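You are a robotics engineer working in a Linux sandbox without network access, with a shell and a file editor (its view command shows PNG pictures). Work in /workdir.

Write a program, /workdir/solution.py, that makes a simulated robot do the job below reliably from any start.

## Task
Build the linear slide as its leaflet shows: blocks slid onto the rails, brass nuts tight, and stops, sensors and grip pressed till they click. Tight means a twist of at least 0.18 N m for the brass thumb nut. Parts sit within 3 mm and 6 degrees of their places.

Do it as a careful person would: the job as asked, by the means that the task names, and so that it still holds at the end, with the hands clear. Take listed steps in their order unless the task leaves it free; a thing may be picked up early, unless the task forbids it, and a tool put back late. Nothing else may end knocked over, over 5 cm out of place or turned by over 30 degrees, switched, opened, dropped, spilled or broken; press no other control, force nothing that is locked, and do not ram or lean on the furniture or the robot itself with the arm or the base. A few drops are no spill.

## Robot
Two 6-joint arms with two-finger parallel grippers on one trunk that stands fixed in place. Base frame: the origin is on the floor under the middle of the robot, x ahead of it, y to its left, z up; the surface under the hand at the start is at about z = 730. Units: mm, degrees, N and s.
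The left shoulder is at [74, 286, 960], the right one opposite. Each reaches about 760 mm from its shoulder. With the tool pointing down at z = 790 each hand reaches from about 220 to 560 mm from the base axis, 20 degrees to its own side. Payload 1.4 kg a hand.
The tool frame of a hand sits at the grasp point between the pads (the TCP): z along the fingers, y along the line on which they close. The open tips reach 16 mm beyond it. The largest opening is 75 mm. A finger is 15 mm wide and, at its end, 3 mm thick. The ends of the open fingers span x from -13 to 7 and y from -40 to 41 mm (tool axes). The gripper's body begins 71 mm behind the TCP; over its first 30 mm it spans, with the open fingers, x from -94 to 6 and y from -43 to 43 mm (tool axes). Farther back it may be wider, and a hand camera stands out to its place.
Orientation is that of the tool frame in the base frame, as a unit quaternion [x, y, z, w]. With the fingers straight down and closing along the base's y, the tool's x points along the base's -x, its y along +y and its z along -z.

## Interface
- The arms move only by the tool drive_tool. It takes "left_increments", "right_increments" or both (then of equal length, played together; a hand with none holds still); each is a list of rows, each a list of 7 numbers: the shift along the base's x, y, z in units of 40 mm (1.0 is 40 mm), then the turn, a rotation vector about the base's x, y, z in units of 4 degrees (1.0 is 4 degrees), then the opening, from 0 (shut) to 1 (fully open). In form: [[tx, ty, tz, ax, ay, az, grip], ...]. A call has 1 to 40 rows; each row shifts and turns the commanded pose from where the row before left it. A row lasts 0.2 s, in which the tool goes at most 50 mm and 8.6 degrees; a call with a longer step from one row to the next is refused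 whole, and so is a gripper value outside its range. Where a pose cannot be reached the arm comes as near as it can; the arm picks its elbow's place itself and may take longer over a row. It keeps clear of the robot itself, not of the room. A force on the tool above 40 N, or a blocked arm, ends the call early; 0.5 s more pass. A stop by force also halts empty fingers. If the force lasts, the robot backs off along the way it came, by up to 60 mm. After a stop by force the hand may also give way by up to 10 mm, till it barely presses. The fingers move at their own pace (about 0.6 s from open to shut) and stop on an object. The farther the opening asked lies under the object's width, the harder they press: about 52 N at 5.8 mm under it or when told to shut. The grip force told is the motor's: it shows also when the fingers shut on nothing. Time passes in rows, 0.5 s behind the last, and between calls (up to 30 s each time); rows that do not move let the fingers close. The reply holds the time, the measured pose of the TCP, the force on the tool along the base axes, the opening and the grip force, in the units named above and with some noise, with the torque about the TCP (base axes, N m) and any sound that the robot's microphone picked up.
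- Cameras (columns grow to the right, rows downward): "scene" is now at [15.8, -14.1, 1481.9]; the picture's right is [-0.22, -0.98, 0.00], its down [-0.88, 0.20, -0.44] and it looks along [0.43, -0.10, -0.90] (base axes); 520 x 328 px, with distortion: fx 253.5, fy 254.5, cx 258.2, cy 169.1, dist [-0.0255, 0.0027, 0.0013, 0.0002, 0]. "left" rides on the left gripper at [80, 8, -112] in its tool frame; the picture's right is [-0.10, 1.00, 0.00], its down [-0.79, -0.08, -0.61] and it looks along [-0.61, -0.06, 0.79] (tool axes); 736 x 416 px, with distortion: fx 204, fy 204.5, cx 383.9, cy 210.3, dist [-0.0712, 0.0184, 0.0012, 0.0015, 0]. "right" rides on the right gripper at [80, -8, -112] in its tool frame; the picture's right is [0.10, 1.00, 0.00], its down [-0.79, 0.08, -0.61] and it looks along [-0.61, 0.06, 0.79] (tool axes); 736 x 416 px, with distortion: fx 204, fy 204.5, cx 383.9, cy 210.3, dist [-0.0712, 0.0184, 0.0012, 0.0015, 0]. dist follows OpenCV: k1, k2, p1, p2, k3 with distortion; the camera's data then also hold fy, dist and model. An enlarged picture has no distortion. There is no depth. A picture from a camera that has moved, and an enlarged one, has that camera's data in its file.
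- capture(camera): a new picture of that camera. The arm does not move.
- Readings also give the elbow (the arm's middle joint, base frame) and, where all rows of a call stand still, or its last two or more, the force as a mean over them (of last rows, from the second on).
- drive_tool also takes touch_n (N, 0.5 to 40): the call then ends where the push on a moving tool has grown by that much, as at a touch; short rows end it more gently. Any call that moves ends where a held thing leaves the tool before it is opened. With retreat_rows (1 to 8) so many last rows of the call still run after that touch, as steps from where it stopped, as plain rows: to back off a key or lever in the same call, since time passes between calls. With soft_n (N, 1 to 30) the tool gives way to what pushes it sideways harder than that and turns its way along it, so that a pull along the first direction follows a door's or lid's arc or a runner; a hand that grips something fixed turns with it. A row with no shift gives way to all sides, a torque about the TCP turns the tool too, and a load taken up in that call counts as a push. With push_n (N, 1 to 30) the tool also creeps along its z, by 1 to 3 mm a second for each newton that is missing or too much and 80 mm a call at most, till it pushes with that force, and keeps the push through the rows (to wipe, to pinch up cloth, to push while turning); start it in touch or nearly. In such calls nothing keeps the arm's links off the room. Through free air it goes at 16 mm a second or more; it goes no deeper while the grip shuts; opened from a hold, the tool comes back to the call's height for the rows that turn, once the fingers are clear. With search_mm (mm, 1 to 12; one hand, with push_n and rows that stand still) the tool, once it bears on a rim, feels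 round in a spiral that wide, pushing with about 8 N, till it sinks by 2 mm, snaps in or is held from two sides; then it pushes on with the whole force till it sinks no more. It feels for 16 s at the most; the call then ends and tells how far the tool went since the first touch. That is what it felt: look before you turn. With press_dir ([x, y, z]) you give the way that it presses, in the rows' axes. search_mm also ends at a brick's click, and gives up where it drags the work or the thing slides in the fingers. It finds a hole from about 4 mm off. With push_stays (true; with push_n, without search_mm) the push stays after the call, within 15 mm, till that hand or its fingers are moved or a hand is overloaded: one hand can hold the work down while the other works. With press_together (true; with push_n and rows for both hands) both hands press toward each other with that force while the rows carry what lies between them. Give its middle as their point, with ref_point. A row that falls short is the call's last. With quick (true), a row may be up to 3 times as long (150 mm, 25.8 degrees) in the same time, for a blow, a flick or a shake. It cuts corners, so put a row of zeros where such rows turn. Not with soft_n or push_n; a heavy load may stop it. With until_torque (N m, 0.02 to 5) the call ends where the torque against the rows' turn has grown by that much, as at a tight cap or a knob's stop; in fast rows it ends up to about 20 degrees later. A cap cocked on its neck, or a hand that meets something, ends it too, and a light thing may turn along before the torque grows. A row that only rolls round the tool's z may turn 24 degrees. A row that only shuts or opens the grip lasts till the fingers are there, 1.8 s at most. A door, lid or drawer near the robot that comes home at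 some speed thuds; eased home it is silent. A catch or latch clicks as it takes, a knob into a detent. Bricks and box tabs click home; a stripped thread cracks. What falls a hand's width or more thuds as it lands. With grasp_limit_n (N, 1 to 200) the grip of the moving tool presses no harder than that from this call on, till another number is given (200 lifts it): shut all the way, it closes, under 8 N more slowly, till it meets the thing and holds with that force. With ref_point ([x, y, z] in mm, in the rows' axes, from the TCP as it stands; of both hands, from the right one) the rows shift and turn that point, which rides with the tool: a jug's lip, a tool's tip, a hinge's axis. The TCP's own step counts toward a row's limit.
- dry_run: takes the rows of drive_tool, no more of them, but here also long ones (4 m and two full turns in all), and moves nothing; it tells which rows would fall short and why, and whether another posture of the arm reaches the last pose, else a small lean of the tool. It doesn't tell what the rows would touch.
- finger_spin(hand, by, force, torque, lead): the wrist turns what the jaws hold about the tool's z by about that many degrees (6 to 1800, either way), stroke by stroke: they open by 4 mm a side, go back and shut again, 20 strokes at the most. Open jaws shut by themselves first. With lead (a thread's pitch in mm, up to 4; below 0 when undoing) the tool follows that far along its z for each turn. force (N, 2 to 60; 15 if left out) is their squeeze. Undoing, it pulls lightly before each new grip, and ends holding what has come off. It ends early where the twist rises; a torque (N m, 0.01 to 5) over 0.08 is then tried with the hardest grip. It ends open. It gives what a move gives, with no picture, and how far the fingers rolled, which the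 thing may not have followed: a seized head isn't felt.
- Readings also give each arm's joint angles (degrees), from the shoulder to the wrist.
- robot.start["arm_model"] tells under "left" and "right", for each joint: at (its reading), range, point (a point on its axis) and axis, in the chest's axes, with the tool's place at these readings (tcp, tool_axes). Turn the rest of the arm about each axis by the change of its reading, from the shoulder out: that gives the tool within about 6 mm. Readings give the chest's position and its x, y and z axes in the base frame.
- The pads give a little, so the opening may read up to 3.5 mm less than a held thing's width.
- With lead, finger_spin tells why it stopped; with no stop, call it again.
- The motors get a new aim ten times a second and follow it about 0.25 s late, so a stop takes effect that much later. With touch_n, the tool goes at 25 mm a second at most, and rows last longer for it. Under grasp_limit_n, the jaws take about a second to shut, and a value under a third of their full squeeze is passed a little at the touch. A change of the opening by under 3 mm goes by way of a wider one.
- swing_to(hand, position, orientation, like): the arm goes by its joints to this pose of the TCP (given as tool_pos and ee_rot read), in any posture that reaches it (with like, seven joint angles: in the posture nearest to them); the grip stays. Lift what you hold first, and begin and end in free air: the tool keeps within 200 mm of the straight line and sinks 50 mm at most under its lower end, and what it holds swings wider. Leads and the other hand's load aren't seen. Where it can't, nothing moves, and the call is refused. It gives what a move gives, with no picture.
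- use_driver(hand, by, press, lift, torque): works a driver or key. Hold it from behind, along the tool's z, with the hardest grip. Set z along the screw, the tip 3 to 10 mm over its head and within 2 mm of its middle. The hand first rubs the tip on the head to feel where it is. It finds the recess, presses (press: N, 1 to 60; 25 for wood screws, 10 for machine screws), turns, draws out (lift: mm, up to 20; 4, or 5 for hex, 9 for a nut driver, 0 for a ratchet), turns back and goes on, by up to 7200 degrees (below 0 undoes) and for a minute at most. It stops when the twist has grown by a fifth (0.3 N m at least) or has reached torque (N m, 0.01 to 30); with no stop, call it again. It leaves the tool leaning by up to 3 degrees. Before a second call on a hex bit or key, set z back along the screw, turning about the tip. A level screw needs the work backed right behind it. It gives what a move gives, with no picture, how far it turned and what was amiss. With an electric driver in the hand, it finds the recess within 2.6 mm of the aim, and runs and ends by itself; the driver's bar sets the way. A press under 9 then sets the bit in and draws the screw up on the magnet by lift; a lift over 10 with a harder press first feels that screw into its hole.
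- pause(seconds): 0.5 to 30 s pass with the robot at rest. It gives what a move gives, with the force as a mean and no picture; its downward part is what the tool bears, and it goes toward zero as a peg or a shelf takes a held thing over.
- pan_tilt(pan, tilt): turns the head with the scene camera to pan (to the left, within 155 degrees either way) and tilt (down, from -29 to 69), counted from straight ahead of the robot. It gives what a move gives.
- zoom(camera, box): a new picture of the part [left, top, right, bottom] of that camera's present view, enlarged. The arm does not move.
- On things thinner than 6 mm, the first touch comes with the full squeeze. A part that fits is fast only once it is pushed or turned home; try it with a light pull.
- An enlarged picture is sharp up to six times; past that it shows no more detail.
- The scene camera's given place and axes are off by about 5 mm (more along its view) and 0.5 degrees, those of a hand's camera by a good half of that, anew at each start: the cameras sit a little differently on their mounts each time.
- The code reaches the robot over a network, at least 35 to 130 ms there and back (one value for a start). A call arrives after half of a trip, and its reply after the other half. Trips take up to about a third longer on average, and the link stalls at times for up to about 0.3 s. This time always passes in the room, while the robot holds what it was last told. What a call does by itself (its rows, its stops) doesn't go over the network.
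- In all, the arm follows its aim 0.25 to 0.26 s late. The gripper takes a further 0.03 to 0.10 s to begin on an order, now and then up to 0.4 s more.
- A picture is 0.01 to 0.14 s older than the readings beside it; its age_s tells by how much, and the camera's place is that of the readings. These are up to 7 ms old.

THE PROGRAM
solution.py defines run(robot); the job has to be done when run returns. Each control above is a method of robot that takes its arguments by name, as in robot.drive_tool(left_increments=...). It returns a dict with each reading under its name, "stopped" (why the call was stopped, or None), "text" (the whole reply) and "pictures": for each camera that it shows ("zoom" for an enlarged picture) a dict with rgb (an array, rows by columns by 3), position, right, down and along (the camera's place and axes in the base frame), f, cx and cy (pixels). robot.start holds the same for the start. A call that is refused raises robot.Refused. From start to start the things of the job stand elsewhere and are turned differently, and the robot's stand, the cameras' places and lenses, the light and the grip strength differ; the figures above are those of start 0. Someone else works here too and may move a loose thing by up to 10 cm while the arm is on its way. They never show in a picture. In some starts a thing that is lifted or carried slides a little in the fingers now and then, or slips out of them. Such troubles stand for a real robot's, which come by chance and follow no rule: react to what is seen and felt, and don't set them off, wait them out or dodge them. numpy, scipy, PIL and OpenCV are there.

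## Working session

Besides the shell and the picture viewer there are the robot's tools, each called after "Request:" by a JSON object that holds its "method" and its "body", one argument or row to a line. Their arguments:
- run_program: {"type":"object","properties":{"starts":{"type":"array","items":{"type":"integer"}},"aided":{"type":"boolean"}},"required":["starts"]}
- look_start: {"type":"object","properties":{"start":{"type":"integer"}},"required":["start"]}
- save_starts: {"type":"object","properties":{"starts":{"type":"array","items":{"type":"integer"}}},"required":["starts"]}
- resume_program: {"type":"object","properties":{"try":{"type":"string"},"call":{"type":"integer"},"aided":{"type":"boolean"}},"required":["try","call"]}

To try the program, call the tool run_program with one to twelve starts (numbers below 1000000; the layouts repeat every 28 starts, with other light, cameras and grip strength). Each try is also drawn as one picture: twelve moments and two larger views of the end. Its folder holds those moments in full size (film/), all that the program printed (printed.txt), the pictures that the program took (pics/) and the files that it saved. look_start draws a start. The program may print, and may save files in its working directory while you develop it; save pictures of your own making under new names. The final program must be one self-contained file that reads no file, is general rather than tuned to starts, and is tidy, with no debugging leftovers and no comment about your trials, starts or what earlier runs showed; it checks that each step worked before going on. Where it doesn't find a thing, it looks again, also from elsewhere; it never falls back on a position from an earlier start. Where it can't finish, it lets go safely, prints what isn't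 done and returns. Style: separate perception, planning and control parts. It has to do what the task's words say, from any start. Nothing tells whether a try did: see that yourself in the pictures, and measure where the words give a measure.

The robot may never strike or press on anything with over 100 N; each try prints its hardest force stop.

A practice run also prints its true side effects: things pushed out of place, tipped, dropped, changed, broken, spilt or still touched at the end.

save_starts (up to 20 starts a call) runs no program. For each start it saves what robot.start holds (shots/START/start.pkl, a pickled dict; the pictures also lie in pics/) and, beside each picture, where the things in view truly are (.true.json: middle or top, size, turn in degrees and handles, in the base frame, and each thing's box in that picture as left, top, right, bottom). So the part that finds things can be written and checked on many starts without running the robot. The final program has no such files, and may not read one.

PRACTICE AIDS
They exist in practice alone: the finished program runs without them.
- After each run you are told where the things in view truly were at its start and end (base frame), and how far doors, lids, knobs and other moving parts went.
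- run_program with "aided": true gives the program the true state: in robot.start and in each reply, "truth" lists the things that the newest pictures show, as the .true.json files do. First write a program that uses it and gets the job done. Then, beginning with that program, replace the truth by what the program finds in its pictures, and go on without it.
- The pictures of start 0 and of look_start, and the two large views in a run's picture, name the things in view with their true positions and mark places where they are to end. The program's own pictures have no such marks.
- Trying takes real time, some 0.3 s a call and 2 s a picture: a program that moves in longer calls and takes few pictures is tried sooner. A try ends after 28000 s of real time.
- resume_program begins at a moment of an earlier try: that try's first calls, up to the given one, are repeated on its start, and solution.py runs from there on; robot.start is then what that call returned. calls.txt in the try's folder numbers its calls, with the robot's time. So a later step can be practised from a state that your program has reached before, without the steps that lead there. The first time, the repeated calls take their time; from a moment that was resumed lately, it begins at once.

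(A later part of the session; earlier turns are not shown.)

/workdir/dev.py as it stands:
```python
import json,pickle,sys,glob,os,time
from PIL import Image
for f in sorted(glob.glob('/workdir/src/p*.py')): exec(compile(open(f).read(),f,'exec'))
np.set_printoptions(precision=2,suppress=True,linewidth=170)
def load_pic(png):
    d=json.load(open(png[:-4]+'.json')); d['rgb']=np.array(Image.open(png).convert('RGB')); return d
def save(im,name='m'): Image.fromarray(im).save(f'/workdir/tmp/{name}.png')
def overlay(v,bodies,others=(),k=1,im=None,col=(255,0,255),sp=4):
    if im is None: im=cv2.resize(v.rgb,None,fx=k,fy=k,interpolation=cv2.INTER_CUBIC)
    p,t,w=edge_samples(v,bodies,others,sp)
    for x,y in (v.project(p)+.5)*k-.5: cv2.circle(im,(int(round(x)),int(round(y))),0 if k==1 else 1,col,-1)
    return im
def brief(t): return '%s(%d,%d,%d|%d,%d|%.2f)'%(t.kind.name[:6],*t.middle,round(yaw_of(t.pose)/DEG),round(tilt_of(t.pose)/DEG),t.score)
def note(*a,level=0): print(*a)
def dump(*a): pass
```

```bash
cd /workdir; cat src/p6_eyes.py; sed -n 1,110p src/p4_find.py
```

```text
# ---------------------------------------------------------------------------------------------------
# Perception: taking pictures and keeping the world up to date
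# ---------------------------------------------------------------------------------------------------

def zoom_box(lens, centre, zoom):
    half = np.array([lens.width, lens.height]) / zoom / 2
    centre = np.clip(centre, half, (lens.width, lens.height) - half)
    return [int(v) for v in (*(centre - half), *(centre + half))]


class Eyes:
    def __init__(self, robot, world):
        self.robot, self.world = robot, world

    def _picture(self, camera, box_=None):
        if box_ is None:
            return View(self.robot.capture(camera=camera)["pictures"][camera])
        return View(self.robot.zoom(camera=camera, box=box_)["pictures"]["zoom"])

    def overview(self, pan=0.0, tilt=58.0, zoom=3.8):
        """A sharp view of the whole mat from the head, or None if there is no mat in sight."""
        world = self.world
        self.robot.pan_tilt(pan=pan, tilt=tilt)
        wide = self._picture("scene")
        if world.bed is None:
            world.outline = mat_outline(wide)
        if world.outline is None:
            return None
        pixels = wide.project(np.c_[world.outline[:, 0], np.full(len(world.outline), MAT_Z)])
        size = np.array([wide.width, wide.height])
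        low, high = np.maximum(pixels.min(0) - (14, 0), 0), np.minimum(pixels.max(0) + (14, 4), size)
        half = size / zoom / 2
        centres = [np.linspace(a + h, b - h, max(math.ceil((b - a - 5) / (2 * h - 5)), 1))
                   for a, b, h in zip(low, high, half)]
        tiles = [self._picture("scene", zoom_box(wide, centre, zoom)) for centre in itertools.product(*centres)]
        return stitch(wide, tiles, np.r_[low, high], zoom)

    def survey(self, pan=0.0, tilt=58.0):
        """Finds the loose parts anew from the head. Those that the robot hides are taken to be where they were."""
        world, view = self.world, self.overview(pan, tilt)
        if view is None or (world.bed is None and not read_layout(view, world)):
            return
        fixed = [world.bed, *world.fitted()]
        fit = locate(view, fixed[:1], fixed[1:], world.bed.middle, slack(6, (0.4, 0.4, 1)))
        if fit.good():
            view.pose = inv(fit.motion) @ view.pose
        hidden = [part for part in world.loose() if part.middle[0] < 235]
        world.parts = world.fitted()
        world.parts += Finder(view, world, world.things()).find({kind: world.missing(kind) for kind in PART_KINDS})
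        for part in hidden:
            if world.missing(part.kind) and all(norm(p.middle - part.middle) > 20 for p in world.loose(part.kind)):
                world.parts.append(part)
        self._read_bar(view)
        dump("survey", view, world)  # dev

    def _read_bar(self, view):
        for bar in self.world.loose(BAR):
            if view.inside(view.project(bar.middle)) and bar_reads_forward(view, bar.pose) < 0:
                bar.pose = bar.pose @ pose(R=rot_z(math.pi))

    def look(self, arm, at=None, span=None):
        """A view from a hand: the whole picture, or one that is span mm high at a point."""
        box_ = None
        if at is not None:
            lens = arm.lens
            lens.pose = arm.pose @ arm.mount
            box_ = zoom_box(lens, lens.project(at), np.clip(lens.height / (span * lens.scale_at(at)), 1.3, 5))
        view = self._picture(arm.hand, box_)
        arm.arrive(arm.q + np.linalg.solve(arm.kinematics.jacobian(arm.q), twist_between(
            arm.kinematics.forward(arm.q), view.told @ inv(arm.told_mount))))
        view.pose = arm.pose @ arm.mount
        return view

    def _around(self, arm, things):
        others = [thing for thing in self.world.things() if thing not in things]
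        return [Body(gripper_shape(round(arm.width)), arm.pose, 1.5), self.world.robot, *others]

    def find_fingers(self, arm):
        """Learns where the camera sits on the hand from how it sees the open fingers."""
        view = self.look(arm, apply(arm.pose, (0, 0, 0)), 75)
        fingers = Body(gripper_shape(round(arm.width, 1)), arm.pose)
        fit = locate(view, [fingers], [], arm.pose[:3, 3], slack((2.5, 2.5, 5), 0.2, view.pose))
        note("fingers", arm.hand, fit.support, fit.count, arm.pose[:3, :3].T @ fit.twist[:3])  # dev
        if fit.good(0.7):
            arm.mount = inv(arm.pose) @ inv(fit.motion) @ view.pose
        return fit.good(0.85)

    def observe(self, arm, view, things, own=FIXED, doubt=FIXED, least=0.6):
        """Fits things to a hand's view. The misfit is shared out between the arm, their own slack and a doubt."""
        about = np.mean([thing.middle for thing in things], 0)
        rates = arm.calibration.rates(arm.q, about)
        depth = np.r_[about - view.pose[:3, 3], 0, 0, 0] * 0.15 / max(thing.kind.size for thing in things)
        expected = rates @ arm.calibration.cov @ rates.T + own + doubt + np.outer(depth, depth)
        fit = locate(view, things, self._around(arm, things), about, expected)
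        note("  see", things[0].kind.name, len(things), "%.2f %d" % (fit.support, fit.count), fit.twist[:3], fit.twist[3:] / DEG, "chi %.0f" % (fit.twist @ np.linalg.solve(expected, fit.twist)))  # dev
        dump("see", view, [Thing(t.kind, fit.motion @ t.pose) for t in things], self._around(arm, things)[1:], arm.pose, arm.width)  # dev
        if not fit.good(least) or fit.twist @ np.linalg.solve(expected, fit.twist) > 80:
            return False
        arm.calibration.learn(rates, expected, -fit.twist, fit.cov)
        arm.carry_along()
        view.pose = arm.pose @ arm.mount
        if own is not FIXED:
            twist = own @ np.linalg.solve(expected, fit.twist)
            for thing in things:
                thing.pose = motion_about(about, twist) @ thing.pose
        return True

    def spot(self, arm, part):
        """Takes a close look at a loose part; False if it is not where it was thought to be."""
        view = self.look(arm, part.middle, 70 + part.kind.size / 2)
        upright = abs(part.pose[2, 2]) > 0.99
        turn = (0.1, 0.1, 4 * bool(part.kind.folds)) if upright else (3, 3, 8)
        return self.observe(arm, view, [part], slack((3, 3, 0.15 if upright else 1), turn), least=0.66)

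    def see_slide(self, arm, view):
        """Takes bearings from the bed and what is fixed on it, and then sees where the carriage stands."""
        world = self.world
        carriage = world.carriage()
        fixed = [world.bed] + [part for part in world.fitted() if part not in carriage]
        seen = self.observe(arm, view, fixed, doubt=slack(0.1, 0.03), least=0.55)
        for table in world.fitted(TABLE):
            play = slack((3, 0.3, 0.02), (0.01, 0.01, 1), world.bed.pose)
            seen |= self.observe(arm, view, world.with_rider(table), play, least=0.55)
            for block in world.fitted(BLOCK):
                stud = np.sign(apply(inv(table.pose), block.middle)) * (BLOCK_X, RAIL_Y, 0)
                world.run_along(block, apply(inv(world.bed.pose) @ table.pose, stud)[0])
        return seen

    def see_runners(self, arm, view):
        """As see_slide, and also sees where each block stands whose stud is bare."""
        world, seen = self.world, self.see_slide(arm, view)
        bed, play = world.bed.pose, 0.8 if world.fitted(TABLE) else 3
        for block in world.fitted(BLOCK):
            bare = seen and len(world.with_rider(block)) == 1
            at = self.measure(arm, view, block, slack((play, 0.3, 0.05), 0.1, bed)) if bare else None
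            if at is not None:
                world.run_along(block, *apply(inv(bed), at[:3, 3])[:2])
        return seen

    def height_of(self, arm, part):
        """How far a part stands above the place on the slide where it should be; None if it is not there."""
        for span in (90 + part.kind.size * 0.6, 260):
            view = self.look(arm, part.middle, span)
            self.see_slide(arm, view)
            play = 1.5 if part.kind in (TABLE, GRIP) else 0.4
            seen = self.measure(arm, view, part, slack((play, play, 2), (1, 1, play * bool(part.kind.folds))))
            if seen is not None:
                note(" seated", part.kind.name, twist_between(part.pose, seen)[:3] @ rot_z(heading_of(arm.pose)), tilt_of(seen) / DEG)  # dev
                part.pose = shifted(part.pose, twist_between(part.pose, seen)[:3] * (play > 1, play > 1, 0))
                return seen[2, 3] - part.pose[2, 3]
        return None

    def turn_left(self, arm, nut):
        """How far a nut has still to be turned, from the gap under it."""
        view = self.look(arm, nut.middle, 110)
        self.see_slide(arm, view)
        seen = self.measure(arm, view, nut, slack((0.7, 0.4, 1.5), (0.3, 0.3, 0), self.world.bed.pose))
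        if seen is None:
            raise Lost(nut, "is not on its stud")
        nut.pose = pose(seen[:3, 3], nut.pose[:3, :3])
        note(" gap %.2f" % (nut.pose[2, 3] - self.world.ground(nut.middle)))  # dev
        return (nut.pose[2, 3] - self.world.ground(nut.middle)) / PITCH * 2 * math.pi

    def see_holder(self, arm, view):
        return self.observe(arm, view, [self.world.holder], slack((3, 3, 0.15), (0.1, 0.1, 1)))

    def measure(self, arm, view, part, cov):
        """The pose of a part in a view whose own pose is known, or None."""
        fit = locate(view, [part], self._around(arm, [part]), part.middle, cov)
        note("  measure", part.kind.name, "%.2f %d" % (fit.support, fit.count), fit.twist[:3], fit.twist[3:] / DEG)  # dev
        dump("measure", view, [Thing(part.kind, fit.motion @ part.pose)], self._around(arm, [part])[1:], arm.pose, arm.width)  # dev
        return fit.motion @ part.pose if fit.good(0.6, 15) else None

    def orient(self, arm):
        """The first look from a hand, whose pose may be some degrees off."""
        view, world = self.look(arm), self.world
        things = world.things(world.leaflet)
        about = world.bed.middle
        rates = arm.calibration.rates(arm.q, about)
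        expected = rates @ arm.calibration.cov @ rates.T
        fits = []
        for roll in (0, -3, 3, -6, 6):
            first = motion_about(view.pose[:3, 3], np.r_[0, 0, 0, view.pose[:3, 2] * roll * DEG])
            fit = locate(view, [thing.moved(first) for thing in things], self._around(arm, things), about, expected)
            fits.append((fit.support, twist_between(pose(about), fit.motion @ first @ pose(about))))
            if fit.support > 0.75:
                break
        support, twist = max(fits, key=lambda pair: pair[0])
        note("orient", arm.hand, [round(f[0], 2) for f in fits], twist[:3], twist[3:] / DEG)  # dev
        if support < 0.5:
            return False
        arm.calibration.learn(rates, expected, -twist, expected * 0.03)
        view.pose = arm.pose @ arm.mount
        return self.observe(arm, view, things, doubt=slack(2, 0.3), least=0.5)

    def see_held(self, arm, view, loose=1.0):
        """Measures how the held part sits in the fingers."""
        part = arm.held
        about = apply(arm.pose, PINCH)
        cov = slack(np.array([1.5, 0.5, 1.5]) * loose, np.array([0.7, 3, 1.0]) * loose, arm.pose)
        spin = np.r_[0, 0, 0, part.pose[:3, 2]]
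        if part.kind.folds == 0:
            cov = cov - 0.99 * np.outer(cov @ spin, cov @ spin) / (spin @ cov @ spin)
        elif part.kind is TABLE or arm.width < 8:
            cov = cov + np.outer(spin, spin) * (3 * DEG) ** 2
        fit = locate(view, [part], self._around(arm, [part]), about, cov)
        note("  held", part.kind.name, "%.2f %d" % (fit.support, fit.count), fit.twist[:3] @ arm.pose[:3, :3], fit.twist[3:] @ arm.pose[:3, :3] / DEG)  # dev
        dump("held", view, [Thing(part.kind, fit.motion @ part.pose)], self._around(arm, [part])[1:], arm.pose, arm.width)  # dev
        if fit.good(0.62, 15):
            part.pose = fit.motion @ part.pose
            arm.in_hand = inv(arm.pose) @ part.pose
            return True
        return loose < 3 and self.see_held(arm, view, 3.5)

    def search(self, arm, view):
        """Looks in a hand's view for parts that are missing."""
        world = self.world
        finder = Finder(view, world, world.things(), self._around(arm, [])[:1])
        found = finder.find({kind: world.missing(kind) for kind in PART_KINDS})
        world.parts += found
        if any(part.kind is BAR for part in found):
            self._read_bar(view)
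        note("search", arm.hand, [brief(t) for t in found])  # dev
        return found


# ---------------------------------------------------------------------------------------------------
# Perception: finding things
# ---------------------------------------------------------------------------------------------------

MAT_RGB = np.array([92.0, 108.0, 95.0])
ROBOT = Kind("robot", 1, None, 1, Shape().bulk(rectangle(320, 890, 790), rectangle(320, 890, 845)),
             [box(300, 876, 795, 840)] + [drum(49, 840, 1000, 60, a * 300) for a in SIGNS])


class Thing(Body):
    """A thing in the room. A part is fitted once it sits in its place in the slide."""

    def __init__(self, kind, at, score=1.0):
        super().__init__(kind.shape, at)
        self.kind, self.score, self.fitted = kind, score, False

    @property
    def middle(self):
        return apply(self.pose, self.kind.middle)

    @property
    def top(self):
        return apply(self.pose, self.shape.corners)[:, 2].max()

    def covers(self, point):
        """Whether a point lies over or under the thing."""
        return self.distance(np.r_[point[:2], self.middle[2]]) < 0

    def gaps(self, tools, balls):
        """For each pose of a tool the least distance of its balls from the thing."""
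        return (self.distance(apply_all(tools, balls[:, :3])) - balls[:, 3]).min(1)

    def distance(self, points):
        """Signed distance of points from the thing."""
        local = apply(inv(self.pose), points)
        nearest = np.inf
        for volume in self.kind.volumes:
            beyond = np.abs(local - volume[:3]) - volume[3:6]
            x, y, z = beyond[..., 0], beyond[..., 1], beyond[..., 2]
            flat = np.hypot(np.maximum(x, 0), np.maximum(y, 0)) + np.minimum(np.maximum(x, y), 0) - volume[6]
            nearest = np.minimum(nearest, np.hypot(np.maximum(flat, 0), np.maximum(z, 0))
                                 + np.minimum(np.maximum(flat, z), 0))
        return nearest


class World:
    """What is known of the room."""

    def __init__(self):
        self.robot = Thing(ROBOT, np.eye(4))
        self.bed = self.holder = self.leaflet = self.outline = None
        self.parts = []

    def things(self, without=None):
        return [t for t in (self.bed, self.holder, self.leaflet, *self.parts) if t is not None and t is not without]

    def loose(self, kind=None):
        return [part for part in self.parts if not part.fitted and kind in (None, part.kind)]

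    def fitted(self, kind=None):
        return [part for part in self.parts if part.fitted and kind in (None, part.kind)]

    def carriage(self):
        return [part for part in self.fitted() if part.kind in (BLOCK, TABLE, NUT, GRIP)]

    def along(self, part):
        """A part's place along the bed."""
        return apply(inv(self.bed.pose), part.middle)[0]

    def with_rider(self, part):
        """A block with its nut, or the table with its grip."""
        riders = self.fitted(NUT if part.kind is BLOCK else GRIP)
        return [part] + [rider for rider in riders if norm((rider.middle - part.middle)[:2]) < 10]

    def run_along(self, block, x, y=None):
        """Notes where on its rail a block stands."""
        y = apply(inv(self.bed.pose), block.middle)[1] if y is None else y
        spot = apply(self.bed.pose, (x, math.copysign(np.clip(abs(y), RAIL_Y - 0.6, RAIL_Y + 0.6), y), 0))
        for part in self.with_rider(block):
            part.pose = shifted(part.pose, (spot - part.middle) * (1, 1, 0))

    def missing(self, kind):
        return kind.count - sum(thing.kind is kind for thing in self.things())

    def on_mat(self, point):
        """How far a point lies within the mat's outline."""
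        return cv2.pointPolygonTest(self.outline, (float(point[0]), float(point[1])), True)

    def ground(self, point):
        """The height of the firm, flat surface at a place."""
        level = MAT_Z
        for thing in (self.bed, self.holder, *self.fitted(TABLE)):
            if thing is not None and thing.covers(point):
                level = max(level, thing.middle[2] + thing.kind.volumes[0][5])
        return level


def settled(part, world):
    """The resting pose into which a part that was let go will have tipped."""
    up, rests = part.pose[2, :3], []
    for rest in part.kind.rests:
        spins = [math.atan2(up[1], up[0]) - math.atan2(rest[2, 1], rest[2, 0])] if not part.kind.folds else (0, math.pi)
        rests += [rot_z(spin) @ rest[2, :3] for spin in spins]
    below = part.pose[:3, :3] @ max(rests, key=lambda rest: rest @ up)
    at = turned(part.pose, unit(np.cross(below, UP)) * math.acos(min(below[2], 1)), part.middle)
    return raised(at, world.ground(part.middle) - apply(at, part.shape.corners)[:, 2].min())
```

```bash
cd /workdir; cat devrun.py sol_dev.py ed.py L T c4.py; export OMP_NUM_THREADS=1; timeout 300 python c12.py
```

```text
"""dev wrapper: logs to a file, numbers the calls, saves states and views"""
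import dev,pickle,time,traceback,os,io
import numpy as np
from PIL import Image
class Tap:
    def __init__(s,robot,n0=0): s._r=robot; s.start=robot.start; s.Refused=robot.Refused; s.n=n0; s.t=0; s.last=None
    def __getattr__(s,name):
        f=getattr(s._r,name)
        def g(**k):
            s.n+=1; r=f(**k); s.t=r.get('time',s.t); s.last=r
            if 'truth' in r and r['truth']: s.truth=r['truth']
            if name not in('zoom','capture','dry_run'):
                extra=[l for l in r['text'].split('\n') if l and not l.startswith(('left_','right_','time','chest','head','truth'))]
                if extra: dev.note('   >',' / '.join(extra)[:300],level=2)
            return r
        return g
def fmt(a): return ' '.join('%.2f'%x if isinstance(x,float) else str(x) for x in a)
def statics():
    d={}
    for k in (dev.ROBOT,dev.BED,dev.HOLDER,*dev.PART_KINDS):
        d['k'+k.name]=k; d['s'+k.name]=k.shape
        for i,h in enumerate(k.holds): d['h%s%d'%(k.name,i)]=h
    return d
def put(obj,path):
    ids={id(v):k for k,v in statics().items()}
    class P(pickle.Pickler):
        def persistent_id(s,o): return 'robot' if isinstance(o,Tap) else ids.get(id(o))
    with open(path,'wb') as f: P(f).dump(obj)
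def get(path,robot=None):
    d=statics(); d['robot']=robot
    class U(pickle.Unpickler):
        def persistent_load(s,k): return d[k]
    return U(open(path,'rb')).load()
def go(robot,main,n0=0):
    tap=Tap(robot,n0); log=open('log.txt','w'); t0=time.time(); os.makedirs('v',exist_ok=True)
    def note(*a,level=0): log.write('%d|%d %.0f %s\n'%(level,tap.n,tap.t,fmt(a))); log.flush()
    def dump(tag,*a):
        if tag=='state': put(a[0],'v/state%04d.pkl'%tap.n); return
        view=a[0]; keep=view._slopes,view.rgb; view._slopes={}
        if tag=='survey': Image.fromarray(view.rgb).save('v/survey%04d.png'%tap.n)
        view.rgb=None
        put(a,'v/%04d_%s.pkl'%(tap.n,tag)); view._slopes,view.rgb=keep
    dev.note,dev.dump=note,dump
    try: main(tap)
    except Exception: s=traceback.format_exc(); note(s); print(s[-700:])
    print('calls',tap.n,'sim %.0f real %.0f'%(tap.t,time.time()-t0))
import sys; sys.path.insert(0,'/workdir')
import dev,devrun,os
def again(p,r):
    job=devrun.get(p,r)
    for a,b in zip(job.steps,dev.leaflet()):
        for s,t in zip(a.sites,b.sites): s.place,s.depth=t.place,t.depth
    job.run()
def run(robot):
    f='/workdir/tmp/resume.txt'
    if os.path.exists('/workdir/tmp/fast'):
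        dev.Hands.run_down=dev.Hands.tighten=lambda s,nut:None
    if robot.start['time']>0 and os.path.exists(f):
        p=open(f).read().strip(); devrun.go(robot,lambda r:again(p,r),int(p[-8:-4]))
    else: devrun.go(robot,dev.run)
import glob
def rep(old,new,count=1):
    hits=[f for f in sorted(glob.glob('/workdir/src/p*.py')) if old in open(f).read()]
    n=sum(open(f).read().count(old) for f in hits)
    if n!=count: print('!!! %d matches for: %s'%(n,old[:70])); return
    for f in hits: s=open(f).read(); open(f,'w').write(s.replace(old,new))
def cut(start,end,new):
    hits=[f for f in sorted(glob.glob('/workdir/src/p*.py')) if start in open(f).read()]
    assert len(hits)==1,(start,hits); s=open(hits[0]).read(); assert s.count(start)==1,start
    a=s.index(start); b=s.index(end,a+len(start)) if end else len(s); open(hits[0],'w').write(s[:a]+new+s[b:])
#!/bin/bash
# L run from to [pattern]
f=$(ls -d runs/$1)/log.txt
grep '^0|' $f | awk -F'[| ]' -v a=$2 -v b=$3 '$2>=a && $2<=b' | cut -c3- | grep -E "${4:-.}" | sed -E 's/ +/ /g; s/\[ /[/g; s/ \]/]/g; s/([0-9]\.[0-9])[0-9]([] ])/\1\2/3g'
#!/bin/bash
# T run from to [pattern] : level 0+1 log, short
awk -F'[| ]' -v a=$2 -v b=$3 '$1<2 && $2>=a && $2<=b' runs/$1/log.txt | grep -E "${4:-trim|follow}" | cut -c3-250 | sed -E 's/ +/ /g; s/ lead \[.*//; s/\[ /[/g; s/ \]/]/g; s/-?0\.(0[0-9]?)?([] ])/0\2/g'
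from dev import *
import dev
dev.note=lambda *a,level=0:None
W=pickle.load(open('tmp/worlds.pkl','rb'));KN={k.name:k for k in(BED,HOLDER,*PART_KINDS)}
class F: start=pickle.load(open('runs/011_start0/log.pkl','rb'))[0]
def mk(i):
    j=Job(F());w=j.world;w.outline=W[i][0]
    for n,T,l in W[i][1]:
        if n=='leaflet': w.leaflet=Thing(Kind("leaflet",1,None,1,Shape().bulk(rectangle(l,10,0,y=2),rectangle(l,10,290,y=95)),[box(l,200,0,90,y=100),box(l,180,90,290,y=110)]),T)
        elif n=='bed': w.bed=Thing(BED,T)
        elif n=='holder': w.holder=Thing(HOLDER,T)
        else: w.parts.append(Thing(KN[n],T))
    return j
def sim(j):
    w=j.world;P=j.hands.planner;out=[];tm=0
    for st in j.steps:
        for s in sorted(st.sites,key=lambda s:-apply(w.bed.pose,s.place)@(1,.01,0)):
            txt=s.kind.name[:3]+':'
            for k in range(5):
                goal=s.pose(w)
                if s.kind is BLOCK: goal=w.bed.pose@pose((math.copysign(ENTRY_X,s.place[0]),s.place[1],BED_TOP))
                t=time.time();leg=P.next_leg(w.loose(s.kind),goal);tm=max(tm,time.time()-t)
                if leg is None:
                    for p in sorted(w.loose(s.kind),key=lambda p:-p.middle[0]):
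                        t=time.time();r=P.rake(p);tm=max(tm,time.time()-t)
                        if r: break
                    txt+='NONE'+brief(p)+str(r and r[0])
                    if r: p.pose=shifted(p.pose,r[0]); continue
                    break
                p=leg.part;p.pose=leg.end if leg.role!='ground' else settled(Thing(p.kind,leg.end),w)
                txt+='%s%s%.0f/%.0f'%(leg.arm.hand[0],'' if leg.role=='site' else leg.role[0].upper(),leg.cost,-math.asin((leg.end@leg.grasp)[2,0])/DEG)
                if leg.role=='site': break
            if s.kind is BLOCK:
                p.pose=goal;t=time.time();r=P.pusher(p,s.pose(w)[:3,3]*(1,1,0)-goal[:3,3]*(1,1,0),0,(5.5,));tm=max(tm,time.time()-t);txt+='[%s]'%(r and '%s%.0f/%.0f'%(r[0].hand[0],heading_of(r[1])/DEG,-math.asin(r[1][2,0])/DEG))
            p.pose=s.pose(w);p.fitted=True
            if s.kind is NUT: p.pose=raised(p.pose,-5.6);r=P.stroke(p);txt+='[%s]'%(r and '%s%.0f/%.0f'%(r[0].hand[0],r[2]/DEG,-math.asin(r[1][2,0])/DEG))
            if s.kind is GRIP: txt+=str([int(bool(P.pusher(n,w.bed.pose[:3,0]*a,0,(7,)))) for n in w.fitted(NUT) for a in SIGNS]).replace(', ','')
            out.append(txt)
    return ' '.join(out),round(tm,1)
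if __name__=='__main__':
    for i in map(int,sys.argv[1:]): print(i,*sim(mk(i)))
[  17.   798.2  853.5    4.4  -91.2   23.6  -59.3    4.3    1.5   10.5   45.8  -89.5 -109.9 -170.3   42.9  113.1   -3.2 -126.6    1.3   84.8    8.  -124.5   27.9]
0 174 [-9.33 -3.   -0.07  5.41 10.46]
1 47 [-20.43  -8.58  -0.09   7.63  12.18]
2 66 [-19.77 -10.13   0.1    5.04   7.34]
[  17.   798.   853.     4.7  -92.1   23.9  -60.     4.2    1.3   11.3   42.8  -82.8 -117.4 -165.5   43.1   93.9   -7.1 -160.7  -15.1   97.5   -0.5 -117.8   15.8   88.2
    8.2 -126.    25.6   11.1  -41.4 -107.1    5.3]
0 180 [-9.42 -2.89 -0.06  6.62 11.39]
1 42 [-14.77  -7.75  -0.15   8.45  13.21]
2 65 [-18.41 -10.24   0.04   3.88   6.73]
```

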